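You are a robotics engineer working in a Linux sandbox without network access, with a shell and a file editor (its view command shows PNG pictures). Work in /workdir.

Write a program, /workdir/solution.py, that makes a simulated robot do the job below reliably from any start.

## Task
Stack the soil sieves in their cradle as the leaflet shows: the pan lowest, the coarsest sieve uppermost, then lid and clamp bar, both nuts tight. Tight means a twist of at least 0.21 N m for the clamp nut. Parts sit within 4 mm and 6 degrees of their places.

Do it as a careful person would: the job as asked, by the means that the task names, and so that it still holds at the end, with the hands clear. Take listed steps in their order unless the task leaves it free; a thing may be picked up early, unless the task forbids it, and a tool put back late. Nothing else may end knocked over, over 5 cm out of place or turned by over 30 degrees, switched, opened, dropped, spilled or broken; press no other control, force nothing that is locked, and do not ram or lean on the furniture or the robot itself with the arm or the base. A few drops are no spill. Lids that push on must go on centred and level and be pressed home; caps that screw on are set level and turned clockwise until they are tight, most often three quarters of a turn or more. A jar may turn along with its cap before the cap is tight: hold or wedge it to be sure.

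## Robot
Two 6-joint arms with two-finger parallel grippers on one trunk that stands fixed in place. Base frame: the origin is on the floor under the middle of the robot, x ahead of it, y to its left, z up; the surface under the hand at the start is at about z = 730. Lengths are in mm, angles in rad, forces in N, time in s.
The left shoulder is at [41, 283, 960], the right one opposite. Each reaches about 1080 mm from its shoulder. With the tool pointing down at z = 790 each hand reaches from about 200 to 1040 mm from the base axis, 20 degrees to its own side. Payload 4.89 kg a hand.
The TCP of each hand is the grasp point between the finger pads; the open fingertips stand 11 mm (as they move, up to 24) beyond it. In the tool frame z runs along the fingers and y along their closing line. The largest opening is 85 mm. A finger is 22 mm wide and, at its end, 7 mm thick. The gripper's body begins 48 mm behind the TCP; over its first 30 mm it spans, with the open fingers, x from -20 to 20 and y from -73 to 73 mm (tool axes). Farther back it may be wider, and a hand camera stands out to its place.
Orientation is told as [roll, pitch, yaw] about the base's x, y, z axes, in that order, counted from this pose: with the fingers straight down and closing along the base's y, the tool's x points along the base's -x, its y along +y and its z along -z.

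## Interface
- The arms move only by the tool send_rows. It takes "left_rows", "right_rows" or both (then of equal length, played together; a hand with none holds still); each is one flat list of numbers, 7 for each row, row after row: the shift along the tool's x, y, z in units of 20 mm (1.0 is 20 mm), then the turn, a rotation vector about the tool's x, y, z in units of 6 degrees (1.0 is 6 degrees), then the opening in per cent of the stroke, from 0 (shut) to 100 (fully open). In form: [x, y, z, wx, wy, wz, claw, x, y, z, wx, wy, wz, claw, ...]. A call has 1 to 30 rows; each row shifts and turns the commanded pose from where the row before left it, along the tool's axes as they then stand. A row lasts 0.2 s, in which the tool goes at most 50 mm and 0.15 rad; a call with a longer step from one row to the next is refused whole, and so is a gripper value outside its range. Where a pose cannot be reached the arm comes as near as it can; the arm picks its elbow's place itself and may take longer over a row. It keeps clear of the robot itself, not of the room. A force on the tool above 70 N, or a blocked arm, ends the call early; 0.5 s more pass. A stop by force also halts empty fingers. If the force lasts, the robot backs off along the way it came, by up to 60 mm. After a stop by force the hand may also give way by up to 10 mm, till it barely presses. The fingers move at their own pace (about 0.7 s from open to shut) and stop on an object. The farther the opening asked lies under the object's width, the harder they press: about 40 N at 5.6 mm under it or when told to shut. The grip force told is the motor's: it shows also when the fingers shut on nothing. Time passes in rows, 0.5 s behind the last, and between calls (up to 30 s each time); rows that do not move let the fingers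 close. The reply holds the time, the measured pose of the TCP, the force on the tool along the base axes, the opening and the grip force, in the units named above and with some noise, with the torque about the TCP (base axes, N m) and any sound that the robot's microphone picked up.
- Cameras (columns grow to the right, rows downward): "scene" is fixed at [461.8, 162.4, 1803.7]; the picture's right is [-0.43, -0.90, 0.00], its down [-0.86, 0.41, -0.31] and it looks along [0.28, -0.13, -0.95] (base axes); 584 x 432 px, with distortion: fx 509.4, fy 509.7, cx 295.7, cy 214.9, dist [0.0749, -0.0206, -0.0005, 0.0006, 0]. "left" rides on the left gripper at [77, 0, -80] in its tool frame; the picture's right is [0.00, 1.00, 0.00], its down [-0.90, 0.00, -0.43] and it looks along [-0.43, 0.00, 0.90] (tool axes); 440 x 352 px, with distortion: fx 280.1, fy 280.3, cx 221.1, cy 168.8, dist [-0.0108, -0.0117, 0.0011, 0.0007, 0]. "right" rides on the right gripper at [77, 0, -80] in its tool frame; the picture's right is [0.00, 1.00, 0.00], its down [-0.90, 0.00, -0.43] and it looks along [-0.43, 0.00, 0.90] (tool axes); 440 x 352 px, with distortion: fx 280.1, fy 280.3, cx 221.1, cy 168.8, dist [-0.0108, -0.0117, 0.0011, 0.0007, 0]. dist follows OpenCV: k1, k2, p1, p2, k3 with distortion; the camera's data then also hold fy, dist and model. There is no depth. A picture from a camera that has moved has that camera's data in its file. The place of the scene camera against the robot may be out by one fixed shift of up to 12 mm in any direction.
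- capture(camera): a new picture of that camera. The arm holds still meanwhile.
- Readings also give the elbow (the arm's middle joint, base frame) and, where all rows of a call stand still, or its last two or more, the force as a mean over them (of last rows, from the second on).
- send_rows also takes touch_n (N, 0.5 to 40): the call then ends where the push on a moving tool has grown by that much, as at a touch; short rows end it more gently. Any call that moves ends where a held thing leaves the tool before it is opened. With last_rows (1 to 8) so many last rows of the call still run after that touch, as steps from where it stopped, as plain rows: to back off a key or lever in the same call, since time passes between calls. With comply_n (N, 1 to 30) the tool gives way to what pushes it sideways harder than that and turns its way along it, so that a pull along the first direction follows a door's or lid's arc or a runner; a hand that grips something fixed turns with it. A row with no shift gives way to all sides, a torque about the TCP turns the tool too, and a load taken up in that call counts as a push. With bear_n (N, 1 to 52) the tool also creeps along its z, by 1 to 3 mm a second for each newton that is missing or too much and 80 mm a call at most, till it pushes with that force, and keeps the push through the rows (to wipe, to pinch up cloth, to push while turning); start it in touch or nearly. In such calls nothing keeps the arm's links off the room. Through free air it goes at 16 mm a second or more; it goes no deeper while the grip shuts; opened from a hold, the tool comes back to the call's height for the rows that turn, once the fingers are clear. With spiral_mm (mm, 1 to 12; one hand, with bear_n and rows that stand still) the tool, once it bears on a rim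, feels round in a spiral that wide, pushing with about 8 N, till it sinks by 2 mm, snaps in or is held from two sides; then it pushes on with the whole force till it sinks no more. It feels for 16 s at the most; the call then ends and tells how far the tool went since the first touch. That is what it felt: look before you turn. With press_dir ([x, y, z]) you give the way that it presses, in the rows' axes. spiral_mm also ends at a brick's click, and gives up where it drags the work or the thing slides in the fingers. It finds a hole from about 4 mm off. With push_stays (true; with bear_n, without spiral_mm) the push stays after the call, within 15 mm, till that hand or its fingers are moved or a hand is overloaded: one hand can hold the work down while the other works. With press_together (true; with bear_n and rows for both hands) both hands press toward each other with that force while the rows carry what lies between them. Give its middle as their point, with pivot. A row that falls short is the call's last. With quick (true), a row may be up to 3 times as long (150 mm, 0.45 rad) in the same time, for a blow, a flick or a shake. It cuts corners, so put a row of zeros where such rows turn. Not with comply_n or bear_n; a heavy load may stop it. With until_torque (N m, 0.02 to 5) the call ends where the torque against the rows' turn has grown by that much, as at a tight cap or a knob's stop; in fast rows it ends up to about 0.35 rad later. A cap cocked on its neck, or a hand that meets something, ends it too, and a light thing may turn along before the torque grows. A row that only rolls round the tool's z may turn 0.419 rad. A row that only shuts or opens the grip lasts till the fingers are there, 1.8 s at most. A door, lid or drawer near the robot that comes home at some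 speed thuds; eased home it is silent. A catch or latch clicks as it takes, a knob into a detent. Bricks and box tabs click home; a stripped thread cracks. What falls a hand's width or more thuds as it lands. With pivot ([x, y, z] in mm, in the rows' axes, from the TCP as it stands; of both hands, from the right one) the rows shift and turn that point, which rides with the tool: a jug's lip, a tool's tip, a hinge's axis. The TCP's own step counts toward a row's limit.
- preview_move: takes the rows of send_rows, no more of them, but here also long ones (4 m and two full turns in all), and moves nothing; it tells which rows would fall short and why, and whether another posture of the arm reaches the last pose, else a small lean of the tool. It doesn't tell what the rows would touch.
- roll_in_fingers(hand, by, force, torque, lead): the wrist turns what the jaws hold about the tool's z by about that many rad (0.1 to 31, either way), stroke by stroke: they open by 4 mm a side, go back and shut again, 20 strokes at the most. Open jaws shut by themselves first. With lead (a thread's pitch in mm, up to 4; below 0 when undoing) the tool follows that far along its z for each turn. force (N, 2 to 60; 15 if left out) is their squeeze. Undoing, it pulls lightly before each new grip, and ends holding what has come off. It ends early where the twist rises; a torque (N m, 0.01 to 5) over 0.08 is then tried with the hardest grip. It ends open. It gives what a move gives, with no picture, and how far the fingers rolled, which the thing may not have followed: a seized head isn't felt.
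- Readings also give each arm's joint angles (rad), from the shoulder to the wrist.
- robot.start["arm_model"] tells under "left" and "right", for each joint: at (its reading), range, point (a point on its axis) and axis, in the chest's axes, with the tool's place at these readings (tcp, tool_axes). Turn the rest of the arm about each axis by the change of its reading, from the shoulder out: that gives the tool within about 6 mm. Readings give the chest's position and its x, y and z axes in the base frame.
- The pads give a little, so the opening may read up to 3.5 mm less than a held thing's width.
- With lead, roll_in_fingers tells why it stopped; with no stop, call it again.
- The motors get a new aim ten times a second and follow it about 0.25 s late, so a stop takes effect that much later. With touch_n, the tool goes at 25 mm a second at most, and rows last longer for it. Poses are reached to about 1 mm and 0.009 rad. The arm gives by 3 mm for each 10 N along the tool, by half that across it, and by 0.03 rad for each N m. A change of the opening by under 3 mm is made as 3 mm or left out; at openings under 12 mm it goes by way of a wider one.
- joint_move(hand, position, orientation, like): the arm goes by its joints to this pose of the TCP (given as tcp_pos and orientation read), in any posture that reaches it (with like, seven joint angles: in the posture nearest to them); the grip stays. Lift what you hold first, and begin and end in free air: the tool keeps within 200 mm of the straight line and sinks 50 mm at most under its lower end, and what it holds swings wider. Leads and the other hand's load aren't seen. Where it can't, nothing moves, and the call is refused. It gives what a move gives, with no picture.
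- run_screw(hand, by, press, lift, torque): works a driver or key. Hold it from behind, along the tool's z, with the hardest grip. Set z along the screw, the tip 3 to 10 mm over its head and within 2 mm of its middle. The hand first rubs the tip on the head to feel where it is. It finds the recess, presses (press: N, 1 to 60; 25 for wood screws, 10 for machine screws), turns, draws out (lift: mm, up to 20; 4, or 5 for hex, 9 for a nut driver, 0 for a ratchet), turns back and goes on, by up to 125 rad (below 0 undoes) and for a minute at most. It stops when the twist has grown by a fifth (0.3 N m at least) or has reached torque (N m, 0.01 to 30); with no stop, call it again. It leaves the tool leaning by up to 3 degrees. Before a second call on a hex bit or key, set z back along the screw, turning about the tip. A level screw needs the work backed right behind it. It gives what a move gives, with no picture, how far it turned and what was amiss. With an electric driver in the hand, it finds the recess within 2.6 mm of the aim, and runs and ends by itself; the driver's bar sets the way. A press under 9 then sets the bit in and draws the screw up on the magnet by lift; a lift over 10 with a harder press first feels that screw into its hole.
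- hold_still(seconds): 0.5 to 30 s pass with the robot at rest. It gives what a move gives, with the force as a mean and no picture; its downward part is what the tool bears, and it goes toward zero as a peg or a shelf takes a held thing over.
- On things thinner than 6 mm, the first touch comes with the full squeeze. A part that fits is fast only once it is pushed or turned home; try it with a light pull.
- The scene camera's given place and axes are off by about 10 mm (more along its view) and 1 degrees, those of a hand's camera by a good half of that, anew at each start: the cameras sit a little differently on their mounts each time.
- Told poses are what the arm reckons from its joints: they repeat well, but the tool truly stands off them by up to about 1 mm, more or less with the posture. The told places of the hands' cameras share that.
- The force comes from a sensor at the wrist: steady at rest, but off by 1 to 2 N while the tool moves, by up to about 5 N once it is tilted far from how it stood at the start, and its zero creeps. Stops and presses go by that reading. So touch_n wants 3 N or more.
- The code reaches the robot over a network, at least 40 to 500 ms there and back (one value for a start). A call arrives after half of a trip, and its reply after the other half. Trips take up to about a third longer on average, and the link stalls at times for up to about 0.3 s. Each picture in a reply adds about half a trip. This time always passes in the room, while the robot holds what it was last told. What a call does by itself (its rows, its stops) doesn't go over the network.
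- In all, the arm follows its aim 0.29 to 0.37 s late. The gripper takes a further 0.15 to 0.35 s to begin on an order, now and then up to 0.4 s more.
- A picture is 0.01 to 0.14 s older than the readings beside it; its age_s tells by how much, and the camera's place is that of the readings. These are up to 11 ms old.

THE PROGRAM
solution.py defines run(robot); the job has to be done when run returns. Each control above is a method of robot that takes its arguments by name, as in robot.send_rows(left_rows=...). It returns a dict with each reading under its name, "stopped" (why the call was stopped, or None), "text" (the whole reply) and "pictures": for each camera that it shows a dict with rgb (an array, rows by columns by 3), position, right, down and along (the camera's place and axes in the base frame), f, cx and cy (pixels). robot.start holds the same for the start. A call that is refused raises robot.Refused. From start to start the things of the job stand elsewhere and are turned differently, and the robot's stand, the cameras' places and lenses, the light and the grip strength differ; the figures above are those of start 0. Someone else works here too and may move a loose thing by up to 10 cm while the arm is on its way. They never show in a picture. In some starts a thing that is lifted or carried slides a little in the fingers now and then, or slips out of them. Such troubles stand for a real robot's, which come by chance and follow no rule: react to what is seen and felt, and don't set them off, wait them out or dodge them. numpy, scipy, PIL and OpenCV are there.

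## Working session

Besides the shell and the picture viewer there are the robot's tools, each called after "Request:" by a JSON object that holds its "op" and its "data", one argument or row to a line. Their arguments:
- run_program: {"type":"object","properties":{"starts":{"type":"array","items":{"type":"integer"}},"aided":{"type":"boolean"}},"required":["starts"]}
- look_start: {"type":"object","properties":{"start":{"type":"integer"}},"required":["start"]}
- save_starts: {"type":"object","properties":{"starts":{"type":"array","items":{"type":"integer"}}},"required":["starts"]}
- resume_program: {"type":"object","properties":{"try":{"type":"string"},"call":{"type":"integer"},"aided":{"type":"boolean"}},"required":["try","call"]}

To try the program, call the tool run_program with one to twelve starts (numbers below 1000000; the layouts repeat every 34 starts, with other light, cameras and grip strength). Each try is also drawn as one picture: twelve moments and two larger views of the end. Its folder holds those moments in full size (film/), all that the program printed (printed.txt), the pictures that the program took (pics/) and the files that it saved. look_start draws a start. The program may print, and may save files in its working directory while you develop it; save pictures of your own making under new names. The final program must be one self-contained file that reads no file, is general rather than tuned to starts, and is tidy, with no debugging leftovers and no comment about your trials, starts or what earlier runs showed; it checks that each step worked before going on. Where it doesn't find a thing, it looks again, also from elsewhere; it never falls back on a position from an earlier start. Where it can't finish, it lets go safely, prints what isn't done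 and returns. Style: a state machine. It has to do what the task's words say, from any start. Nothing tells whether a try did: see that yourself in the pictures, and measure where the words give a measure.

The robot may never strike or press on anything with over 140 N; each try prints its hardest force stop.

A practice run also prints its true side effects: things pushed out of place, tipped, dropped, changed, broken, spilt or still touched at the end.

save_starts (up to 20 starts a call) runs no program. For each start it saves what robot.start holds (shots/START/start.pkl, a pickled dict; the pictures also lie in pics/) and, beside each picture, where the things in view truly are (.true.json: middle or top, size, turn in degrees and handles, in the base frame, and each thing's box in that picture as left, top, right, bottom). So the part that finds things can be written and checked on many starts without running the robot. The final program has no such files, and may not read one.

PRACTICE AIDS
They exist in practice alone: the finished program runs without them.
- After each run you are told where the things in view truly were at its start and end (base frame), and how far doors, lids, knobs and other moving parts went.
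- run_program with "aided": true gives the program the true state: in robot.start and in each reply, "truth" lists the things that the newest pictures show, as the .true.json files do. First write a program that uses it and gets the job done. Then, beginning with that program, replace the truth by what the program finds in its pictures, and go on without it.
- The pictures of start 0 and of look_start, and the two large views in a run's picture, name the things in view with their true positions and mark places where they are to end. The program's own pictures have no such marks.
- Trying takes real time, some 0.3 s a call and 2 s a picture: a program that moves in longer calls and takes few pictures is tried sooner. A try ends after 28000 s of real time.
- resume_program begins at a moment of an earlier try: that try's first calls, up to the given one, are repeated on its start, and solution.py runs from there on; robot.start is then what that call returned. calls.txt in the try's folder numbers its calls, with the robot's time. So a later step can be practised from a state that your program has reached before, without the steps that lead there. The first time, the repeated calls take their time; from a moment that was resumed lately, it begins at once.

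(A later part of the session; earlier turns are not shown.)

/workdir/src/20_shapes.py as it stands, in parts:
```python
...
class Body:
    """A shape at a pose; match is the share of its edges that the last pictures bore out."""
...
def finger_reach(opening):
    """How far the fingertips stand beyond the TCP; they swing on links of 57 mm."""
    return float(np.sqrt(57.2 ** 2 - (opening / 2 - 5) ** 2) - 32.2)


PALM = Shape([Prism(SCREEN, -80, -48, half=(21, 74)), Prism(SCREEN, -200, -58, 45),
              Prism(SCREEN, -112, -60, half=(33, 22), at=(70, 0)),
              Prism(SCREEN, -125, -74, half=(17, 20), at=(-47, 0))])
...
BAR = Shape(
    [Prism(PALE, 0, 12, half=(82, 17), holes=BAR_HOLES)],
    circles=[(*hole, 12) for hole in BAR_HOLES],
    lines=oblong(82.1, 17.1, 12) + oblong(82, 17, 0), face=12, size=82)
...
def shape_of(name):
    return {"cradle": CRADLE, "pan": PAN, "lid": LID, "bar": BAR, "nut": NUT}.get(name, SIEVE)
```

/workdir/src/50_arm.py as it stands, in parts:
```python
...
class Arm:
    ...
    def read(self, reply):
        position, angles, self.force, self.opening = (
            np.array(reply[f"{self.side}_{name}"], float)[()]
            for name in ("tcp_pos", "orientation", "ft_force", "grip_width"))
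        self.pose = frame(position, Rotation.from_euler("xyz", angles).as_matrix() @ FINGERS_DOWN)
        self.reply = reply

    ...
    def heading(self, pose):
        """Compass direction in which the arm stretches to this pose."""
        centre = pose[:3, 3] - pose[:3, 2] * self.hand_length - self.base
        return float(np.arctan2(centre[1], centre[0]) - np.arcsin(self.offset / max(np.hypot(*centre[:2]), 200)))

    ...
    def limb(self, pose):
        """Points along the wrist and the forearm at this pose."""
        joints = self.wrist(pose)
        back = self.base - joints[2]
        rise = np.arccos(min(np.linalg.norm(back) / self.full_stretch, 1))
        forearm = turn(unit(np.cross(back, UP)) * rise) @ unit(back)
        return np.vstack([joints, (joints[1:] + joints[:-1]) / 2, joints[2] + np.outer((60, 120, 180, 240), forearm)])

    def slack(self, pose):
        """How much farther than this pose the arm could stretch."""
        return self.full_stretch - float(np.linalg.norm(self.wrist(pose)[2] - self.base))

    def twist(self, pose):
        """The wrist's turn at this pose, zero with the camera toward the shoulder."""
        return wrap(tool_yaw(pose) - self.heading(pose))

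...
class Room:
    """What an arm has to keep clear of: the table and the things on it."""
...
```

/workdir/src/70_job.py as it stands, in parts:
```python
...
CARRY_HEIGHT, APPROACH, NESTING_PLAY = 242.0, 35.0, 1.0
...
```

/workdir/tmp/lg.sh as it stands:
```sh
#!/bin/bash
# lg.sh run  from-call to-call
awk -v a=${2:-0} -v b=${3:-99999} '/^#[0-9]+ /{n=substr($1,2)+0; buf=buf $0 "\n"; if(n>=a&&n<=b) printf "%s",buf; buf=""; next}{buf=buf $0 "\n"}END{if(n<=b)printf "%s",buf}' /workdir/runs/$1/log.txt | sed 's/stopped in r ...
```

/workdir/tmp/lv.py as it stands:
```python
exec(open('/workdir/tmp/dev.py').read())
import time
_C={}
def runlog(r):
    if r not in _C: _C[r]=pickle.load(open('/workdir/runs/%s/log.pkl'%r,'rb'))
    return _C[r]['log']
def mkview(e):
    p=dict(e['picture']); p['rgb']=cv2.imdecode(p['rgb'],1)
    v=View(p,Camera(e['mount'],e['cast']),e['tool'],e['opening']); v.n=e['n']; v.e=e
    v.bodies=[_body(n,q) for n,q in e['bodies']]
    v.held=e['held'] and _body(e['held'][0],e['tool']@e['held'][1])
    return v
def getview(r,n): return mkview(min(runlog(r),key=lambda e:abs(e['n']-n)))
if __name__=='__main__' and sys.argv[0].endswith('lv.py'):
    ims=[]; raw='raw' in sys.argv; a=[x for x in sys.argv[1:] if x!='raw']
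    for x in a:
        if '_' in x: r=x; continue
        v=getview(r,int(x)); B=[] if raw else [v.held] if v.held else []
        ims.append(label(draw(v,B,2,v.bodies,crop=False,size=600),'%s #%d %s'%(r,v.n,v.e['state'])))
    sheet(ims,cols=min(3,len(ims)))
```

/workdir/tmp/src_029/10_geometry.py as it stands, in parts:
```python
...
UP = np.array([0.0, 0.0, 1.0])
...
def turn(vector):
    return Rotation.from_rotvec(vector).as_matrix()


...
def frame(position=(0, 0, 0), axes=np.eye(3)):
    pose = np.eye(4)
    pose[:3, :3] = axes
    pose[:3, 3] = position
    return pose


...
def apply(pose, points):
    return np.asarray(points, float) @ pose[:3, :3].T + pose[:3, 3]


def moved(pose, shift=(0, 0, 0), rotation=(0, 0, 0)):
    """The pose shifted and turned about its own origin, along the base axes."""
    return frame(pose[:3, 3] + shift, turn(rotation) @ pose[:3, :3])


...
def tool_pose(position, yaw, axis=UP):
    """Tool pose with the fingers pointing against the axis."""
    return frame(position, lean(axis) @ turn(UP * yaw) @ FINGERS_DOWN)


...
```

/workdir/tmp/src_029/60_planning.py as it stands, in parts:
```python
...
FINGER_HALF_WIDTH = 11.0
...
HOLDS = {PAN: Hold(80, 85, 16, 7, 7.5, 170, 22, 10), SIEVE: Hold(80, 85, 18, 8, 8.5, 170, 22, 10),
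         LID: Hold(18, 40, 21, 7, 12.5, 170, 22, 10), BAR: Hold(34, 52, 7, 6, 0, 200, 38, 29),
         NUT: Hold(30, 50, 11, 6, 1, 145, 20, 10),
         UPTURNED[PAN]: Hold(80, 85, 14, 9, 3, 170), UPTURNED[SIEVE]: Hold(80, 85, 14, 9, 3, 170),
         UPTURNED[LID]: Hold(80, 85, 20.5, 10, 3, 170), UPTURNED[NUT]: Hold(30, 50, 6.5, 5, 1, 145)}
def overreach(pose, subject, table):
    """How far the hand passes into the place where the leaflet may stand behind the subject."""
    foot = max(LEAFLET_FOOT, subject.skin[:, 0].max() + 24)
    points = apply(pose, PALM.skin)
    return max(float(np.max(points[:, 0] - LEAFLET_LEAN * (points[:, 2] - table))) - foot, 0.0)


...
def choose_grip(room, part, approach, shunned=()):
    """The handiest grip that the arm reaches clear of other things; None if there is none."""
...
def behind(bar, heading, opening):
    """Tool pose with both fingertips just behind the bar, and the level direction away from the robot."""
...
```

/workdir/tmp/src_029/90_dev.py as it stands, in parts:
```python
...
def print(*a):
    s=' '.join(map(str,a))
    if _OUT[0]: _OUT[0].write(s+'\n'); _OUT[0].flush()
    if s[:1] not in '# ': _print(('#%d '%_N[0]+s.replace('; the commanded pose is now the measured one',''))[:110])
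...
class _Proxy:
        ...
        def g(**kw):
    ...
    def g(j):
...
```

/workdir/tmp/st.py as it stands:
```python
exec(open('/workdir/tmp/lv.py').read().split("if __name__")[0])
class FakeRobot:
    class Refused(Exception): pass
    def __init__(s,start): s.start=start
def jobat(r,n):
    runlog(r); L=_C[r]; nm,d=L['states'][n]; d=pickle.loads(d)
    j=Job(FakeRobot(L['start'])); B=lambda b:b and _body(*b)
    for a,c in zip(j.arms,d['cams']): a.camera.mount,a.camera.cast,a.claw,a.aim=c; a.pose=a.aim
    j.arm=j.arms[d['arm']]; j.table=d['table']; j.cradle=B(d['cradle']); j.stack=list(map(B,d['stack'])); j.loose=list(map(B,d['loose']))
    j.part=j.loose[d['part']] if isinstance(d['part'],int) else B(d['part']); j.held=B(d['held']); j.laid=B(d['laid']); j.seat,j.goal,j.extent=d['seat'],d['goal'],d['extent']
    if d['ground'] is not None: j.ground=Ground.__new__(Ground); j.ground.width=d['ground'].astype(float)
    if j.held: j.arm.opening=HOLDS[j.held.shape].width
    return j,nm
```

Request:
{"op": "run_program", "data": {
  "starts": [34,38,42,45,54,56,1022,1029,1039,1041,1043,1038]
}}

```text
start 34: the program ran to its end; ended at 1295 s after 554 calls; force stops 0; side effects: none; picture: runs/030_start34/film.png
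truly, at the start (base frame, mm): sieve cradle middle [777.0, -43.0, 827.0], turned -81.0 degrees; sieve pan middle [847.0, 352.0, 749.0], turned -67.0 degrees; yellow soil sieve middle [706.0, -238.0, 752.0], turned -76.0 degrees; blue soil sieve middle [814.0, 190.0, 752.0], turned 5.0 degrees; red soil sieve middle [951.0, -406.0, 750.0], turned 134.0 degrees; green soil sieve middle [641.0, 377.0, 750.0], turned -49.0 degrees; orange soil sieve middle [820.0, -228.0, 752.0], turned -93.0 degrees; purple soil sieve middle [684.0, 250.0, 752.0], turned -91.0 degrees; sieve lid middle [725.0, -384.0, 752.0], turned 106.0 degrees; clamp bar middle [931.0, 271.0, 751.0], turned -94.0 degrees; clamp nut middle [945.0, -238.0, 746.0], turned 154.0 degrees; clamp nut middle [969.0, -323.0, 742.0], turned -122.0 degrees; sieve board middle [794.0, 282.0, 737.0], turned -94.0 degrees; clamp board middle [805.0, -288.0, 734.0], turned -85.0 degrees
truly, at the end (base frame, mm): sieve cradle middle [777.0, -43.0, 827.0], turned -82.0 degrees; sieve pan middle [777.0, -43.0, 753.0], turned -99.0 degrees; yellow soil sieve middle [777.0, -42.0, 772.0], turned -30.0 degrees; blue soil sieve middle [777.0, -43.0, 794.0], turned -24.0 degrees; red soil sieve middle [777.0, -43.0, 816.0], turned -163.0 degrees; green soil sieve middle [777.0, -43.0, 838.0], turned -94.0 degrees; orange soil sieve middle [777.0, -43.0, 860.0], turned -45.0 degrees; purple soil sieve middle [777.0, -43.0, 882.0], turned -132.0 degrees; sieve lid middle [777.0, -43.0, 904.0], turned 174.0 degrees; clamp bar middle [777.0, -43.0, 907.0], turned 98.0 degrees; clamp nut middle [787.0, -108.0, 921.0], turned 179.0 degrees; clamp nut middle [767.0, 23.0, 921.0], turned -158.0 degrees; sieve board middle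 [794.0, 282.0, 737.0], turned -94.0 degrees; clamp board middle [805.0, -288.0, 734.0], turned -85.0 degrees
#554 done: the sieves are stacked and clamped

start 38: the program ran to its end; ended at 1499 s after 667 calls; force stops 0; side effects: none; picture: runs/030_start38/film.png
truly, at the start (base frame, mm): sieve cradle middle [874.0, -2.0, 827.0], turned -5.0 degrees; sieve pan middle [820.0, 323.0, 749.0], turned -92.0 degrees; yellow soil sieve middle [704.0, -206.0, 752.0], turned -25.0 degrees; blue soil sieve middle [817.0, 207.0, 752.0], turned -106.0 degrees; red soil sieve middle [845.0, -389.0, 752.0], turned -170.0 degrees; green soil sieve middle [656.0, 348.0, 752.0], turned 108.0 degrees; orange soil sieve middle [828.0, -224.0, 752.0], turned -95.0 degrees; purple soil sieve middle [654.0, 207.0, 752.0], turned 154.0 degrees; sieve lid middle [720.0, -373.0, 752.0], turned -131.0 degrees; clamp bar middle [938.0, 363.0, 746.0], turned -106.0 degrees; clamp nut middle [906.0, -176.0, 746.0], turned 118.0 degrees; clamp nut middle [925.0, -233.0, 746.0], turned -119.0 degrees; sieve board middle [798.0, 265.0, 737.0], turned -92.0 degrees; clamp board middle [811.0, -283.0, 734.0], turned -87.0 degrees
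truly, at the end (base frame, mm): sieve cradle middle [788.0, -22.0, 827.0], turned -28.0 degrees; sieve pan middle [788.0, -22.0, 753.0], turned -80.0 degrees; yellow soil sieve middle [788.0, -22.0, 772.0], turned -3.0 degrees; blue soil sieve middle [788.0, -22.0, 794.0], turned -93.0 degrees; red soil sieve middle [788.0, -22.0, 816.0], turned -147.0 degrees; green soil sieve middle [788.0, -21.0, 838.0], turned 121.0 degrees; orange soil sieve middle [788.0, -21.0, 860.0], turned -72.0 degrees; purple soil sieve middle [788.0, -21.0, 882.0], turned 132.0 degrees; sieve lid middle [788.0, -21.0, 904.0], turned -99.0 degrees; clamp bar middle [788.0, -22.0, 907.0], turned 152.0 degrees; clamp nut middle [730.0, 9.0, 921.0], turned 168.0 degrees; clamp nut middle [846.0, -53.0, 921.0], turned 124.0 degrees; sieve board middle [798.0, 265.0, 737.0], turned -92.0 degrees; clamp board middle [811.0, -283.0, 734.0], turned -87.0 degrees
#667 done: the sieves are stacked and clamped

start 42: the program ran to its end; ended at 1731 s after 691 calls; force stops 0; side effects: none; picture: runs/030_start42/film.png
truly, at the start (base frame, mm): sieve cradle middle [801.0, -93.0, 827.0], turned -120.0 degrees; sieve pan middle [860.0, 275.0, 749.0], turned -89.0 degrees; yellow soil sieve middle [725.0, -294.0, 751.0], turned -30.0 degrees; blue soil sieve middle [858.0, 136.0, 752.0], turned -15.0 degrees; red soil sieve middle [889.0, -472.0, 752.0], turned -84.0 degrees; green soil sieve middle [724.0, 329.0, 752.0], turned 34.0 degrees; orange soil sieve middle [884.0, -331.0, 752.0], turned -51.0 degrees; purple soil sieve middle [736.0, 101.0, 752.0], turned 146.0 degrees; sieve lid middle [778.0, -529.0, 752.0], turned 36.0 degrees; clamp bar middle [996.0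, 315.0, 743.0], turned 161.0 degrees; clamp nut middle [1002.0, -370.0, 746.0], turned -22.0 degrees; clamp nut middle [971.0, -526.0, 746.0], turned -36.0 degrees; clamp board middle [867.0, -415.0, 734.0], turned -89.0 degrees; sieve board middle [840.0, 216.0, 737.0], turned -89.0 degrees
truly, at the end (base frame, mm): sieve cradle middle [791.0, -43.0, 827.0], turned -100.0 degrees; sieve pan middle [791.0, -43.0, 753.0], turned -140.0 degrees; yellow soil sieve middle [791.0, -43.0, 772.0], turned 4.0 degrees; blue soil sieve middle [791.0, -43.0, 794.0], turned -50.0 degrees; red soil sieve middle [791.0, -43.0, 816.0], turned -38.0 degrees; green soil sieve middle [791.0, -42.0, 838.0], turned -16.0 degrees; orange soil sieve middle [791.0, -42.0, 860.0], turned -21.0 degrees; purple soil sieve middle [791.0, -43.0, 882.0], turned 101.0 degrees; sieve lid middle [791.0, -43.0, 904.0], turned 86.0 degrees; clamp bar middle [792.0, -43.0, 907.0], turned 80.0 degrees; clamp nut middle [780.0, -108.0, 921.0], turned -57.0 degrees; clamp nut middle [803.0, 22.0, 921.0], turned 175.0 degrees; clamp board middle [867.0, -415.0, 734.0], turned -89.0 degrees
#691 done: the sieves are stacked and clamped

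start 45: the program ran to its end; ended at 1383 s after 603 calls; force stops 0; side effects: none; picture: runs/030_start45/film.png
truly, at the start (base frame, mm): sieve cradle middle [833.0, -50.0, 827.0], turned -97.0 degrees; sieve pan middle [838.0, 372.0, 749.0], turned -95.0 degrees; yellow soil sieve middle [701.0, -245.0, 752.0], turned -75.0 degrees; blue soil sieve middle [829.0, 256.0, 752.0], turned -109.0 degrees; red soil sieve middle [944.0, -420.0, 751.0], turned 98.0 degrees; green soil sieve middle [677.0, 418.0, 752.0], turned 60.0 degrees; orange soil sieve middle [819.0, -230.0, 752.0], turned -119.0 degrees; purple soil sieve middle [694.0, 230.0, 752.0], turned -150.0 degrees; sieve lid middle [665.0, -406.0, 752.0], turned -5.0 degrees; clamp bar middle [926.0, 185.0, 744.0], turned -107.0 degrees; clamp nut middle [951.0, -269.0, 746.0], turned 45.0 degrees; clamp nut middle [924.0, -195.0, 746.0], turned 96.0 degrees; clamp board middle [809.0, -312.0, 734.0], turned -83.0 degrees; sieve board middle [814.0, 316.0, 737.0], turned -95.0 degrees
truly, at the end (base frame, mm): sieve cradle middle [803.0, -17.0, 827.0], turned -78.0 degrees; sieve pan middle [803.0, -18.0, 753.0], turned -122.0 degrees; yellow soil sieve middle [803.0, -18.0, 772.0], turned -23.0 degrees; blue soil sieve middle [803.0, -18.0, 794.0], turned -136.0 degrees; red soil sieve middle [803.0, -18.0, 816.0], turned 165.0 degrees; green soil sieve middle [803.0, -17.0, 838.0], turned 18.0 degrees; orange soil sieve middle [802.0, -18.0, 860.0], turned -67.0 degrees; purple soil sieve middle [803.0, -17.0, 882.0], turned 173.0 degrees; sieve lid middle [803.0, -18.0, 904.0], turned 67.0 degrees; clamp bar middle [803.0, -17.0, 907.0], turned 102.0 degrees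; clamp nut middle [817.0, -82.0, 921.0], turned 6.0 degrees; clamp nut middle [789.0, 47.0, 921.0], turned 125.0 degrees; clamp board middle [809.0, -312.0, 734.0], turned -83.0 degrees; sieve board middle [814.0, 316.0, 737.0], turned -95.0 degrees
#603 done: the sieves are stacked and clamped

start 54: the program ran to its end; ended at 1476 s after 632 calls; force stops 0; side effects: none; picture: runs/030_start54/film.png
truly, at the start (base frame, mm): sieve cradle middle [770.0, 30.0, 827.0], turned -97.0 degrees; sieve pan middle [821.0, 467.0, 749.0], turned -90.0 degrees; yellow soil sieve middle [687.0, -152.0, 752.0], turned 53.0 degrees; blue soil sieve middle [829.0, 341.0, 752.0], turned 23.0 degrees; red soil sieve middle [827.0, -269.0, 752.0], turned -83.0 degrees; green soil sieve middle [643.0, 526.0, 750.0], turned 152.0 degrees; orange soil sieve middle [834.0, -138.0, 752.0], turned 81.0 degrees; purple soil sieve middle [676.0, 346.0, 752.0], turned 120.0 degrees; sieve lid middle [663.0, -306.0, 752.0], turned -143.0 degrees; clamp bar middle [920.0, 408.0, 751.0], turned -90.0 degrees; clamp nut middle [914.0, -237.0, 746.0], turned -15.0 degrees; clamp nut middle [908.0, -77.0, 741.0], turned 166.0 degrees; sieve board middle [800.0, 409.0, 737.0], turned -90.0 degrees; clamp board middle [805.0, -212.0, 734.0], turned -88.0 degrees
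truly, at the end (base frame, mm): sieve cradle middle [756.0, 32.0, 827.0], turned -89.0 degrees; sieve pan middle [756.0, 32.0, 753.0], turned -144.0 degrees; yellow soil sieve middle [756.0, 32.0, 772.0], turned 78.0 degrees; blue soil sieve middle [756.0, 32.0, 794.0], turned -16.0 degrees; red soil sieve middle [756.0, 32.0, 816.0], turned -41.0 degrees; green soil sieve middle [756.0, 32.0, 837.0], turned 83.0 degrees; orange soil sieve middle [756.0, 32.0, 859.0], turned 107.0 degrees; purple soil sieve middle [756.0, 32.0, 881.0], turned 71.0 degrees; sieve lid middle [755.0, 32.0, 904.0], turned -97.0 degrees; clamp bar middle [755.0, 33.0, 906.0], turned 91.0 degrees; clamp nut middle [755.0, 98.0, 920.0], turned 85.0 degrees; clamp nut middle [757.0, -34.0, 920.0], turned -108.0 degrees
#632 done: the sieves are stacked and clamped

start 56: the program ran to its end; ended at 1326 s after 589 calls; force stops 0; side effects: none; picture: runs/030_start56/film.png
truly, at the start (base frame, mm): sieve cradle middle [748.0, -39.0, 827.0], turned 69.0 degrees; sieve pan middle [839.0, 402.0, 749.0], turned 91.0 degrees; yellow soil sieve middle [640.0, -267.0, 751.0], turned -148.0 degrees; blue soil sieve middle [825.0, 245.0, 752.0], turned -104.0 degrees; red soil sieve middle [775.0, -361.0, 752.0], turned 95.0 degrees; green soil sieve middle [680.0, 367.0, 752.0], turned 109.0 degrees; orange soil sieve middle [892.0, -290.0, 752.0], turned -71.0 degrees; purple soil sieve middle [707.0, 223.0, 752.0], turned -168.0 degrees; sieve lid middle [637.0, -407.0, 751.0], turned 143.0 degrees; clamp bar middle [925.0, 302.0, 751.0], turned -90.0 degrees; clamp nut middle [942.0, -176.0, 739.0], turned 107.0 degrees; clamp nut middle [925.0, -384.0,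 746.0], turned -82.0 degrees; sieve board middle [805.0, 303.0, 737.0], turned -90.0 degrees; clamp board middle [796.0, -314.0, 734.0], turned -88.0 degrees
truly, at the end (base frame, mm): sieve cradle middle [748.0, -39.0, 827.0], turned 69.0 degrees; purple soil sieve middle [747.0, -39.0, 881.0], turned 121.0 degrees; sieve lid middle [748.0, -39.0, 904.0], turned -178.0 degrees; clamp bar middle [748.0, -40.0, 906.0], turned 69.0 degrees; clamp nut middle [771.0, 23.0, 920.0], turned -58.0 degrees; clamp nut middle [724.0, -101.0, 920.0], turned -56.0 degrees; clamp board middle [796.0, -314.0, 734.0], turned -88.0 degrees; sieve board middle [805.0, 303.0, 737.0], turned -90.0 degrees
#589 done: the sieves are stacked and clamped

start 1022: the program ran to its end; ended at 1546 s after 712 calls; force stops 0; side effects: none; picture: runs/030_start1022/film.png
truly, at the start (base frame, mm): sieve cradle middle [822.0, 55.0, 827.0], turned -171.0 degrees; sieve pan middle [939.0, 457.0, 749.0], turned -107.0 degrees; yellow soil sieve middle [689.0, -151.0, 750.0], turned 0.0 degrees; blue soil sieve middle [873.0, 283.0, 752.0], turned 17.0 degrees; red soil sieve middle [982.0, -382.0, 750.0], turned 118.0 degrees; green soil sieve middle [833.0, 467.0, 752.0], turned -175.0 degrees; orange soil sieve middle [873.0, -229.0, 752.0], turned -98.0 degrees; purple soil sieve middle [691.0, 239.0, 750.0], turned 81.0 degrees; sieve lid middle [724.0, -312.0, 752.0], turned -80.0 degrees; clamp bar middle [981.0, 252.0, 746.0], turned -100.0 degrees; clamp nut middle [899.0, -119.0, 742.0], turned 141.0 degrees; clamp nut middle [877.0, -337.0, 746.0], turned -40.0 degrees
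truly, at the end (base frame, mm): sieve cradle middle [758.0, -21.0, 827.0], turned -143.0 degrees; sieve pan middle [758.0, -21.0, 753.0], turned -135.0 degrees; yellow soil sieve middle [758.0, -20.0, 772.0], turned -18.0 degrees; blue soil sieve middle [759.0, -21.0, 794.0], turned 4.0 degrees; red soil sieve middle [758.0, -21.0, 816.0], turned 125.0 degrees; green soil sieve middle [758.0, -21.0, 837.0], turned 157.0 degrees; orange soil sieve middle [757.0, -21.0, 859.0], turned -102.0 degrees; purple soil sieve middle [757.0, -21.0, 881.0], turned 77.0 degrees; sieve lid middle [758.0, -20.0, 904.0], turned -58.0 degrees; clamp bar middle [758.0, -21.0, 906.0], turned -143.0 degrees; clamp nut middle [811.0, 19.0, 920.0], turned -145.0 degrees; clamp nut middle [705.0, -61.0, 920.0], turned 95.0 degrees; sieve board middle [850.0, 350.0, 737.0], turned -90.0 degrees
#712 done: the sieves are stacked and clamped

start 1029: the program ran to its end; ended at 1472 s after 652 calls; force stops 0; side effects: none; picture: runs/030_start1029/film.png
truly, at the start (base frame, mm): sieve cradle middle [869.0, 48.0, 827.0], turned 145.0 degrees; sieve pan middle [838.0, 397.0, 749.0], turned -91.0 degrees; yellow soil sieve middle [697.0, -136.0, 752.0], turned -159.0 degrees; blue soil sieve middle [832.0, 241.0, 752.0], turned 64.0 degrees; red soil sieve middle [766.0, -351.0, 752.0], turned -96.0 degrees; green soil sieve middle [690.0, 400.0, 752.0], turned -134.0 degrees; orange soil sieve middle [858.0, -160.0, 752.0], turned 51.0 degrees; purple soil sieve middle [657.0, 242.0, 750.0], turned -26.0 degrees; sieve lid middle [656.0, -318.0, 752.0], turned -171.0 degrees; clamp bar middle [934.0, 442.0, 746.0], turned 87.0 degrees; clamp nut middle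 [845.0, -329.0, 746.0], turned 154.0 degrees; clamp nut middle [960.0, -350.0, 739.0], turned -110.0 degrees; clamp board middle [800.0, -250.0, 734.0], turned -90.0 degrees; sieve board middle [817.0, 339.0, 737.0], turned -91.0 degrees
truly, at the end (base frame, mm): sieve cradle middle [745.0, 11.0, 827.0], turned -177.0 degrees; sieve pan middle [745.0, 11.0, 753.0], turned -144.0 degrees; yellow soil sieve middle [744.0, 12.0, 772.0], turned -125.0 degrees; blue soil sieve middle [745.0, 11.0, 794.0], turned 27.0 degrees; red soil sieve middle [745.0, 11.0, 816.0], turned -57.0 degrees; green soil sieve middle [745.0, 11.0, 838.0], turned 174.0 degrees; orange soil sieve middle [745.0, 11.0, 860.0], turned 79.0 degrees; purple soil sieve middle [745.0, 11.0, 882.0], turned -52.0 degrees; sieve lid middle [745.0, 11.0, 904.0], turned -145.0 degrees; clamp bar middle [745.0, 11.0, 907.0], turned 3.0 degrees; clamp nut middle [679.0, 8.0, 921.0], turned 173.0 degrees; clamp nut middle [811.0, 15.0, 921.0], turned -132.0 degrees; sieve board middle [817.0, 339.0, 737.0], turned -91.0 degrees
#652 done: the sieves are stacked and clamped

start 1039: the program ran to its end; ended at 1510 s after 634 calls; force stops 0; side effects: none; picture: runs/030_start1039/film.png
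truly, at the start (base frame, mm): sieve cradle middle [811.0, -95.0, 827.0], turned 113.0 degrees; sieve pan middle [811.0, 294.0, 749.0], turned -83.0 degrees; yellow soil sieve middle [683.0, -264.0, 752.0], turned -96.0 degrees; blue soil sieve middle [844.0, 128.0, 752.0], turned -122.0 degrees; red soil sieve middle [832.0, -412.0, 752.0], turned -84.0 degrees; green soil sieve middle [697.0, 280.0, 752.0], turned -66.0 degrees; orange soil sieve middle [830.0, -296.0, 752.0], turned -97.0 degrees; purple soil sieve middle [647.0, 152.0, 750.0], turned -103.0 degrees; sieve lid middle [668.0, -416.0, 752.0], turned -159.0 degrees; clamp bar middle [923.0, 307.0, 750.0], turned 84.0 degrees; clamp nut middle [907.0, -348.0, 746.0], turned 97.0 degrees; clamp nut middle [952.0, -409.0, 746.0], turned 140.0 degrees; clamp board middle [811.0, -354.0, 734.0], turned -89.0 degrees; sieve board middle [798.0, 234.0, 737.0], turned -83.0 degrees
truly, at the end (base frame, mm): sieve cradle middle [794.0, -57.0, 827.0], turned 111.0 degrees; sieve pan middle [794.0, -57.0, 753.0], turned -102.0 degrees; yellow soil sieve middle [794.0, -56.0, 772.0], turned -119.0 degrees; blue soil sieve middle [794.0, -56.0, 794.0], turned -131.0 degrees; red soil sieve middle [794.0, -56.0, 816.0], turned -85.0 degrees; green soil sieve middle [794.0, -56.0, 837.0], turned -90.0 degrees; orange soil sieve middle [794.0, -57.0, 859.0], turned -116.0 degrees; purple soil sieve middle [794.0, -57.0, 881.0], turned -111.0 degrees; sieve lid middle [794.0, -57.0, 904.0], turned -168.0 degrees; clamp bar middle [795.0, -57.0, 906.0], turned -69.0 degrees; clamp nut middle [770.0, 5.0, 920.0], turned -90.0 degrees; clamp nut middle [818.0, -118.0, 920.0], turned -102.0 degrees; clamp board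 middle [811.0, -354.0, 734.0], turned -89.0 degrees
#135 CARRY: stopped in row 8 (left hand): the held thing left the tool
#634 done: the sieves are stacked and clamped

start 1041: the program ran to its end; ended at 1290 s after 752 calls; force stops 0; side effects: none; picture: runs/030_start1041/film.png
truly, at the start (base frame, mm): sieve cradle middle [835.0, -36.0, 827.0], turned -55.0 degrees; sieve pan middle [875.0, 328.0, 749.0], turned 151.0 degrees; yellow soil sieve middle [731.0, -270.0, 752.0], turned 164.0 degrees; blue soil sieve middle [889.0, 150.0, 752.0], turned -88.0 degrees; red soil sieve middle [858.0, -443.0, 752.0], turned -171.0 degrees; green soil sieve middle [697.0, 275.0, 752.0], turned -46.0 degrees; orange soil sieve middle [887.0, -228.0, 751.0], turned 96.0 degrees; purple soil sieve middle [725.0, 134.0, 752.0], turned -32.0 degrees; sieve lid middle [723.0, -389.0, 752.0], turned 1.0 degrees; clamp bar middle [1007.0, 301.0, 747.0], turned -114.0 degrees; clamp nut middle [960.0, -389.0, 746.0], turned -75.0 degrees; clamp nut middle [957.0, -482.0, 741.0], turned 171.0 degrees; sieve board middle [850.0, 250.0, 737.0], turned -90.0 degrees; clamp board middle [855.0, -355.0, 734.0], turned -88.0 degrees
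truly, at the end (base frame, mm): sieve cradle middle [816.0, -11.0, 827.0], turned -57.0 degrees; sieve pan middle [815.0, -11.0, 753.0], turned 134.0 degrees; yellow soil sieve middle [815.0, -11.0, 772.0], turned 162.0 degrees; blue soil sieve middle [815.0, -10.0, 794.0], turned -85.0 degrees; red soil sieve middle [815.0, -10.0, 816.0], turned -163.0 degrees; green soil sieve middle [815.0, -10.0, 838.0], turned -63.0 degrees; orange soil sieve middle [815.0, -11.0, 860.0], turned 73.0 degrees; purple soil sieve middle [816.0, -10.0, 882.0], turned -39.0 degrees; sieve lid middle [816.0, -10.0, 904.0], turned -1.0 degrees; clamp bar middle [1096.0, 317.0, 736.0], turned -99.0 degrees; clamp nut middle [960.0, -389.0, 746.0], turned -75.0 degrees; clamp nut middle [957.0, -482.0, 741.0], turned 171.0 degrees; clamp board middle [855.0, -355.0, 734.0], turned -88.0 degrees
#750 giving up: no progress in INSPECT
#752 not done: bar, nut, nut, tightening

start 1043: the program ran to its end; ended at 1632 s after 730 calls; force stops 0; side effects: none; picture: runs/030_start1043/film.png
truly, at the start (base frame, mm): sieve cradle middle [885.0, -137.0, 827.0], turned 65.0 degrees; sieve pan middle [855.0, 268.0, 749.0], turned -16.0 degrees; yellow soil sieve middle [762.0, -358.0, 752.0], turned -83.0 degrees; blue soil sieve middle [883.0, 124.0, 752.0], turned 57.0 degrees; red soil sieve middle [863.0, -470.0, 752.0], turned 3.0 degrees; green soil sieve middle [691.0, 323.0, 750.0], turned -145.0 degrees; orange soil sieve middle [877.0, -362.0, 752.0], turned -100.0 degrees; purple soil sieve middle [752.0, 114.0, 752.0], turned -27.0 degrees; sieve lid middle [737.0, -518.0, 752.0], turned 124.0 degrees; clamp bar middle [977.0, 224.0, 751.0],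 turned -83.0 degrees; clamp nut middle [1002.0, -436.0, 746.0], turned 11.0 degrees; clamp nut middle [972.0, -525.0, 746.0], turned 74.0 degrees; sieve board middle [858.0, 210.0, 737.0], turned -83.0 degrees
truly, at the end (base frame, mm): sieve cradle middle [797.0, -40.0, 827.0], turned 114.0 degrees; sieve pan middle [797.0, -40.0, 753.0], turned -37.0 degrees; yellow soil sieve middle [796.0, -40.0, 772.0], turned -90.0 degrees; blue soil sieve middle [796.0, -39.0, 794.0], turned 51.0 degrees; red soil sieve middle [797.0, -40.0, 816.0], turned 18.0 degrees; green soil sieve middle [797.0, -40.0, 838.0], turned -166.0 degrees; orange soil sieve middle [797.0, -40.0, 860.0], turned -36.0 degrees; purple soil sieve middle [797.0, -40.0, 882.0], turned -37.0 degrees; sieve lid middle [797.0, -39.0, 904.0], turned 118.0 degrees; clamp bar middle [797.0, -40.0, 907.0], turned -66.0 degrees; clamp nut middle [824.0, -100.0, 921.0], turned 29.0 degrees; clamp nut middle [770.0, 20.0, 921.0], turned 79.0 degrees; clamp board middle [855.0, -419.0, 734.0], turned -92.0 degrees
#730 done: the sieves are stacked and clamped

start 1038: the program ran to its end; ended at 1668 s after 656 calls; force stops 0; side effects: none; picture: runs/030_start1038/film.png
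truly, at the start (base frame, mm): sieve cradle middle [919.0, 45.0, 827.0], turned -116.0 degrees; sieve pan middle [885.0, 349.0, 749.0], turned -89.0 degrees; yellow soil sieve middle [733.0, -179.0, 752.0], turned 24.0 degrees; blue soil sieve middle [898.0, 245.0, 752.0], turned 3.0 degrees; red soil sieve middle [841.0, -377.0, 752.0], turned 179.0 degrees; green soil sieve middle [758.0, 402.0, 752.0], turned -106.0 degrees; orange soil sieve middle [876.0, -208.0, 752.0], turned -97.0 degrees; purple soil sieve middle [746.0, 183.0, 752.0], turned 95.0 degrees; sieve lid middle [693.0, -348.0, 752.0], turned 177.0 degrees; clamp bar middle [975.0, 410.0, 744.0], turned 99.0 degrees; clamp nut middle [948.0, -301.0, 746.0], turned -114.0 degrees; clamp nut middle [934.0, -386.0, 746.0], turned 85.0 degrees; clamp board middle [839.0, -273.0, 734.0], turned -89.0 degrees; sieve board middle [866.0, 291.0, 737.0], turned -89.0 degrees
truly, at the end (base frame, mm): sieve cradle middle [816.0, -2.0, 827.0], turned -57.0 degrees; sieve pan middle [816.0, -1.0, 753.0], turned -76.0 degrees; yellow soil sieve middle [815.0, -2.0, 772.0], turned 2.0 degrees; blue soil sieve middle [815.0, -1.0, 794.0], turned -10.0 degrees; red soil sieve middle [815.0, -2.0, 816.0], turned 172.0 degrees; green soil sieve middle [815.0, -1.0, 837.0], turned -133.0 degrees; orange soil sieve middle [816.0, -1.0, 859.0], turned -104.0 degrees; purple soil sieve middle [816.0, -1.0, 881.0], turned 88.0 degrees; sieve lid middle [816.0, -2.0, 904.0], turned 161.0 degrees; clamp bar middle [816.0, -1.0, 906.0], turned -57.0 degrees; clamp nut middle [780.0, 54.0, 920.0], turned 129.0 degrees; clamp nut middle [851.0, -57.0, 920.0], turned 122.0 degrees
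#656 done: the sieves are stacked and clamped
```

```bash
cd /workdir && mkdir -p tmp/src_030 && cp src/*.py tmp/src_030/ && grep -A48 -m1 "======== bar" runs/030_start1041/log.txt | sed 's/stopped in row [0-9]* ([a-z]* hand)//; s/  */ /g' | cut -c1-150; ls -la runs/030_start1041/; python3 tmp/c25.py 030 | head -12;  for r in runs/030_*; do [ $r = runs/030_start1041 ] && continue; echo "== $r"; grep -E "NO \[|None|none|SET_ASIDE|UPTURNED|False|-> SEARCH|RAKE|RECOVER|SURVEY|^[A-Z_]+: |~" $r/log.txt | sed 's/  */ /g' | cut -c1-110 | head -24; done
```

```text
#423 t702 c0 l choose -> INSPECT ======== bar
 seen bar: [1004.8 301.7 740.7] t22.0 y66 m0.81 (2 views)
#423 t714 c1 l inspect -> GRASP 
 grip none
#430 t714 c0 l grasp -> RAKE 
#430 t727 c0 l rake -> SEARCH 
 look_for bar: [1094.9 316.7 730.4] t0.1 y81 m0.85
#436 t738 c9 l search -> CHOOSE nut(959,-388)0.94 nut(957,-484)0.89 bar(1094,316)0.85
#446 t738 c0 l choose -> INSPECT ======== bar
 seen bar: [1095.4 316.7 729.9] t0.2 y81 m0.76 (2 views)
#446 t754 c1 l inspect -> GRASP 
 grip none
#452 t754 c0 l grasp -> RAKE 
#452 t767 c0 l rake -> SEARCH 
 look_for bar: [1095.3 316.7 730. ] t0.2 y81 m0.83
#458 t778 c9 l search -> CHOOSE nut(959,-388)0.94 nut(957,-484)0.89 bar(1095,316)0.83
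#468 t778 c0 l choose -> INSPECT ======== bar
 seen bar: [1095.4 316.5 730.1] t0.3 y81 m0.75 (2 views)
#468 t794 c1 l inspect -> GRASP 
 grip none
#474 t794 c0 l grasp -> RAKE 
#474 t807 c0 l rake -> SEARCH 
 look_for bar: [1095.4 316.5 730.1] t0.2 y81 m0.81
#481 t819 c8 l search -> CHOOSE nut(959,-388)0.94 nut(957,-484)0.89 bar(1095,316)0.81
#491 t819 c0 l choose -> INSPECT ======== bar
 seen bar: [1095.8 316.5 729.7] t0.4 y81 m0.76 (2 views)
#491 t834 c1 l inspect -> GRASP 
 grip none
#498 t834 c0 l grasp -> RAKE 
#498 t847 c0 l rake -> SEARCH 
 look_for bar: [1095.5 316.6 729.8] t0.2 y81 m0.83
#504 t859 c7 l search -> CHOOSE nut(959,-388)0.94 nut(957,-484)0.89 bar(1095,316)0.83
#515 t859 c0 l choose -> INSPECT ======== bar
 seen bar: [1095.4 316.4 729.8] t0.3 y81 m0.75 (2 views)
#515 t872 c1 l inspect -> GRASP 
 grip none
#521 t872 c0 l grasp -> RAKE 
#521 t886 c0 l rake -> SEARCH 
 look_for bar: [1095.4 316.7 730. ] t0.2 y81 m0.84
#528 t900 c8 l search -> CHOOSE nut(959,-388)0.94 nut(957,-484)0.89 bar(1095,316)0.84
#540 t900 c0 l choose -> INSPECT ======== bar
 seen bar: [1095.5 316.6 730. ] t0.3 y81 m0.77 (2 views)
#540 t912 c1 l inspect -> GRASP 
 grip none
#544 t912 c0 l grasp -> RAKE 
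#544 t925 c0 l rake -> SEARCH 
 look_for bar: [1095.5 316.5 729.7] t0.2 y81 m0.83
#550 t937 c8 l search -> CHOOSE nut(959,-388)0.94 nut(957,-484)0.89 bar(1095,316)0.83
#561 t937 c0 l choose -> INSPECT ======== bar
total 44632
drwxr-xr-x   4 agent agent     4096 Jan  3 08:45 .
drwxr-xr-x 107 agent agent     4096 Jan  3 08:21 ..
-rw-r--r--   1 agent agent    16186 Jan  1  1970 calls.txt
drwxr-xr-x   2 agent agent     4096 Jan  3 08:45 film
-rw-r--r--   1 agent agent  1193380 Jan  1  1970 film.png
-rw-r--r--   1 agent agent 44343665 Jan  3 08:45 log.pkl
-rw-r--r--   1 agent agent    13851 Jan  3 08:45 log.txt
drwxr-xr-x   2 agent agent    12288 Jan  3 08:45 pics
-rw-r--r--   1 agent agent       80 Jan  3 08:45 printed.txt
-rw-r--r--   1 agent agent    95688 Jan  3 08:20 solution.py
030_start1022 miss 0 [0.41 0.85 0.6  0.22 0.45 0.95 0.86 0.63] bar [-0.1 -0.5]
030_start1029 miss 0 [0.36 0.81 0.81 0.3  0.22 0.76 0.22 0.4 ] bar [-0.2 -0.2]
030_start1038 miss 0 [0.45 0.51 0.3  0.58 0.32 0.14 0.5  0.3 ] bar [-0.5  0.2]
030_start1039 miss 0 [0.51 0.71 0.81 0.95 0.51 0.67 0.42 0.61] bar [-0.1 -0.6]
030_start1041 miss 0 [0.54 0.3  0.61 1.06 0.67 0.6  0.85 0.72] bar None
030_start1043 miss 0 [0.5  0.5  1.44 0.81 0.7  0.76 0.42 0.81] bar [ 0.1 -0.5]
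030_start34 miss 0 [0.14 0.72 1.   0.64 0.5  0.22 0.45 0.85] bar [-0.4 -0.1]
030_start38 miss 0 [0.5  0.51 0.81 0.61 0.86 0.72 0.32 0.58] bar [ 0.1 -0.4]
030_start42 miss 2 [0.61 1.02 0.28 0.78 0.98 0.58 0.81 0.14] bar [ 0.5 -0.1]
030_start45 miss 0 [0.51 0.14 0.51 0.71 0.63 1.1  0.63 0.54] bar [-0.3  0.1]
030_start54 miss 0 [0.67 0.2  0.76 0.86 0.63 0.3  0.14 0.71] bar [0.1 0.4]
030_start56 miss 0 [0.5  1.1  0.76 0.42 0.36 0.32 0.81 0.54] bar [-0.1 -0.4]
== runs/030_start1022
#431 t735 c2 l grasp -> SET_ASIDE held [ -0.1 0. -25.6] t0.1 y-0 m0.76 w34.4
#548 t1053 c0 r choose -> SURVEY 
== runs/030_start1029
== runs/030_start1038
== runs/030_start1039
CARRY: stopped in row 8 (left hand): the held thing left the tool; the commanded pose is now the measured one
 seen red sieve: NO [228, 231, 235]
#231 t417 c1 r grasp -> SEARCH 
== runs/030_start1043
 seen yellow sieve: NO [210, 213, 217]
#213 t374 c1 r grasp -> SEARCH 
#506 t918 c2 l grasp -> SET_ASIDE held [ -0.7 -0.1 -27.2] t4.6 y-180 m0.76 w34.5
== runs/030_start34
== runs/030_start38
== runs/030_start42
== runs/030_start45
== runs/030_start54
== runs/030_start56Traceback (most recent call last):
  File "/workdir/tmp/c25.py", line 19, in <module>
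    steps=np.array(steps); shifts=np.array(shifts)
                                  ~~~~~~~~^^^^^^^^
ValueError: setting an array element with a sequence. The requested array has an inhomogeneous shape after 2 dimensions. The detected shape was (12, 8) + inhomogeneous part.
```

View /workdir/runs/030_start1041/film.png

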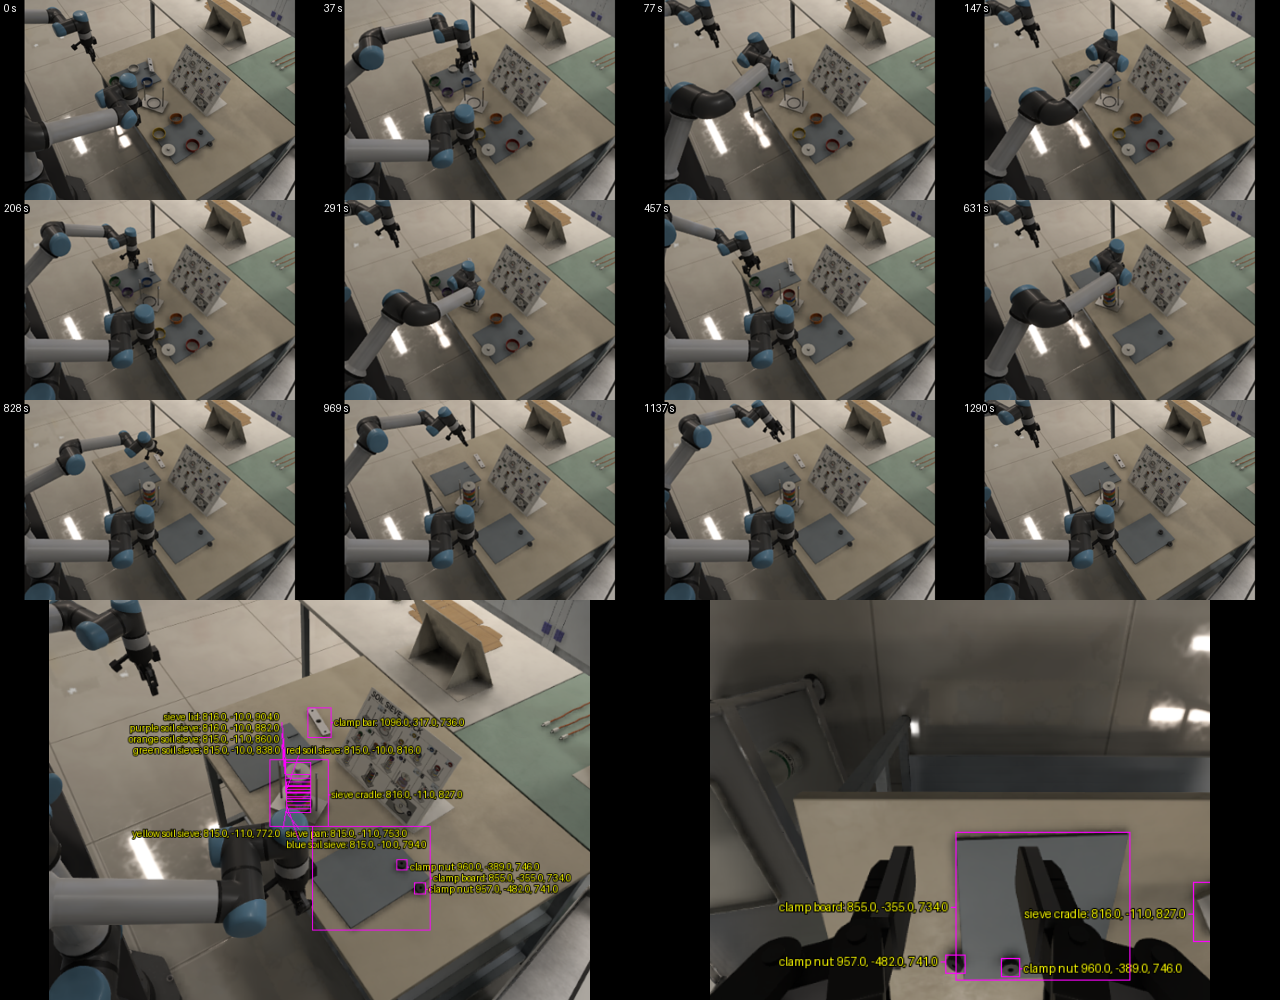

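```bash
cd /workdir && cat > tmp/c29.py <<'EOF'
exec(open('/workdir/tmp/st.py').read())
np.set_printoptions(precision=1,suppress=True,linewidth=200)
j,nm=jobat('030_start1041',452); arm=j.arm; print(nm,arm.side,arm.hand_length,arm.full_stretch,arm.base)
pose,ahead=behind(j.part,arm.heading(j.part.pose),40); print('rake slack',arm.slack(pose),pose[:3,3])
tip=apply(pose,(FINGER_HALF_WIDTH,0,finger_reach(40)))
for sl in (22,26,30,34,38,42,50):
  for spin in (0,np.pi):
    s=np.radians(sl); p=tool_pose(tip,np.arctan2(ahead[1],ahead[0])+spin,UP*np.cos(s)-ahead*np.sin(s))@frame((-FINGER_HALF_WIDTH*np.cos(spin),0,-finger_reach(40)))
    print(sl,round(spin),'slack %.0f %.0f palm %.0f over %.0f limb %.0f'%(arm.slack(p),arm.slack(moved(p,UP*25)),apply(p,PALM.skin)[:,2].min()-730,overreach(p,j.part,730),arm.limb(p)[:,2].min()-730))
for name in ('pan','red sieve','lid','nut'):
    o=[]
    for x in range(1000,1161,20):
        b=Body(shape_of(name),frame((x,400,730)),name); g=choose_grip(Room(arm,730,[j.cradle],HOLDS[b.shape].opening),b,APPROACH)
        o.append('-' if g is None else '%d/%d'%(np.degrees(np.arccos(-g[2,2])),np.degrees(arm.twist(g))))
    print(name,o)
for yaw in range(0,91,15):
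    o=[]
    for x in range(1000,1161,20):
        b=Body(BAR,frame((x,400,730),turn(UP*np.radians(yaw))),'bar'); g=choose_grip(Room(arm,730,[j.cradle],52),b,APPROACH)
        o.append('-' if g is None else '%d/%d'%(np.degrees(np.arccos(-g[2,2])),np.degrees(arm.twist(g))))
    print('bar',yaw,o)
EOF
python3 tmp/c29.py; tmp/lg.sh 030_start1022 500 580 | cut -c1-170; cat tmp/95_exp_bar.py
```

```text
rake left 242.10748755154347 817.037310725301 [ 60.1 419.9 960.1]
rake slack -56.93136938843338 [1120.7  312.6  760.4]
22 0 slack -56 -56 palm 47 over 0 limb 218
22 3 slack -56 -56 palm 67 over 2 limb 218
26 0 slack -42 -42 palm 39 over 0 limb 205
26 3 slack -42 -42 palm 63 over 0 limb 205
30 0 slack -29 -28 palm 31 over 0 limb 191
30 3 slack -29 -28 palm 58 over 0 limb 191
34 0 slack -17 -16 palm 22 over 0 limb 176
34 3 slack -17 -16 palm 53 over 0 limb 176
38 0 slack -7 -5 palm 14 over 0 limb 160
38 3 slack -7 -5 palm 48 over 0 limb 160
42 0 slack 2 4 palm 5 over 0 limb 143
42 3 slack 2 4 palm 42 over 0 limb 143
50 0 slack 15 18 palm -12 over 0 limb 108
50 3 slack 15 18 palm 27 over 0 limb 108
pan ['4/-7', '9/-7', '15/-7', '20/-7', '29/155', '-', '-', '-', '-']
red sieve ['4/-7', '9/-7', '15/-7', '20/-7', '29/-7', '35/155', '-', '-', '-']
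lid ['4/-7', '9/-7', '15/-7', '20/-7', '24/-7', '29/-7', '-', '-', '-']
nut ['4/-7', '9/-7', '15/-7', '20/-7', '24/-7', '35/155', '39/154', '-', '-']
bar 0 ['4/-7', '9/-7', '15/-7', '20/-7', '24/-7', '29/-7', '-', '-', '-']
bar 15 ['4/8', '9/8', '15/8', '20/9', '24/9', '-', '-', '-', '-']
bar 30 ['4/23', '15/24', '20/25', '24/26', '29/26', '-', '-', '-', '-']
bar 45 ['9/39', '15/40', '24/42', '29/43', '-', '-', '-', '-', '-']
bar 60 ['9/55', '20/57', '34/-118', '-', '-', '-', '-', '-', '-']
bar 75 ['5/69', '8/67', '-', '-', '-', '-', '-', '-', '-']
bar 90 ['6/82', '8/82', '-', '-', '-', '-', '-', '-', '-']
 grip [ 877. -336.8 766.7] t1.5 y0 rel tilt 0 twist 3 slack 100 gap 218
 seen nut: [ 876.7 -337.4 737.8] t1.6 y-0 m0.78 (3 views)
 feel_in True off [ 0.1 -0.1 -0.1] w29.6 F[-0.1 -0.2 0.5]
#504 t853 c1 r grasp -> CARRY held [ -0.1 0.2 -28.2] t0.3 y-0 m0.94 w29.6
 climb at [ 796.8 -165.8 814.2]
#513 t863 c1 r carry -> LINE_UP goal [705.4 -60.9 948.7] t0.0 y17 twist -2 slack 150
 base bar shift [0.3 0.3 0. ] m0.86
#519 t863 c1 r line_up -> SET_DOWN held [ -0.1 0.3 -28.4] t0.3 y-0 m0.90 w29.6
 ! #524 [705.6 -60.8 949.4] F[-0.3 0. 0.7] w29.6: : touch
 height 0.5 off [0.2 0.1] F[-0.3 0. 0.7]
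#520 t872 c0 r set_down -> SCREW 
 base nut shift [-0.5 -0.1 -0.2] m0.88
 feel_in True off [ 0.4 -0.3 0.1] w29.2 F[-0.1 -0.7 1.1]
 roll 18.326 7 [705.4, -60.6, 946.0] [0.05, 0.02, 0.04]
 roll 15.708 6 [705.4, -61.1, 942.9] [0.08, -0.06, 0.02]
 roll 1.658 2 [705.4, -60.9, 942.4] [0.06, 0.03, 0.03]
#526 t1041 c0 r screw -> CHECK 
 seen nut: [704.8 -60.8 912.8] t0.7 y17 m0.73 (3 views)
#539 t1053 c3 r check -> CHOOSE cradle [757.8 -20.9 730. ] t0.0 y37 m0.80
#548 t1053 c0 r choose -> SURVEY 
#548 t1086 c1 l survey -> TAKE_STOCK 
#576 t1086 c8 l take_stock -> CHECK nut(900,-116)0.82
 seen nut: [704.8 -61. 913. ] t0.8 y17 m0.72 (3 views)
#576 t1108 c5 r check -> CHOOSE cradle [757.7 -21. 730. ] t0.0 y37 m0.81

Job.next_part=lambda j:next((b for b in j.loose if b.name=='bar'),None)
Job.handy=lambda *a:True
_k=[0]
def _carry(j):
    _k[0]+=1
    return State.SET_ASIDE if _k[0]<2 else State.FINISH
Job.carry=_carry
```

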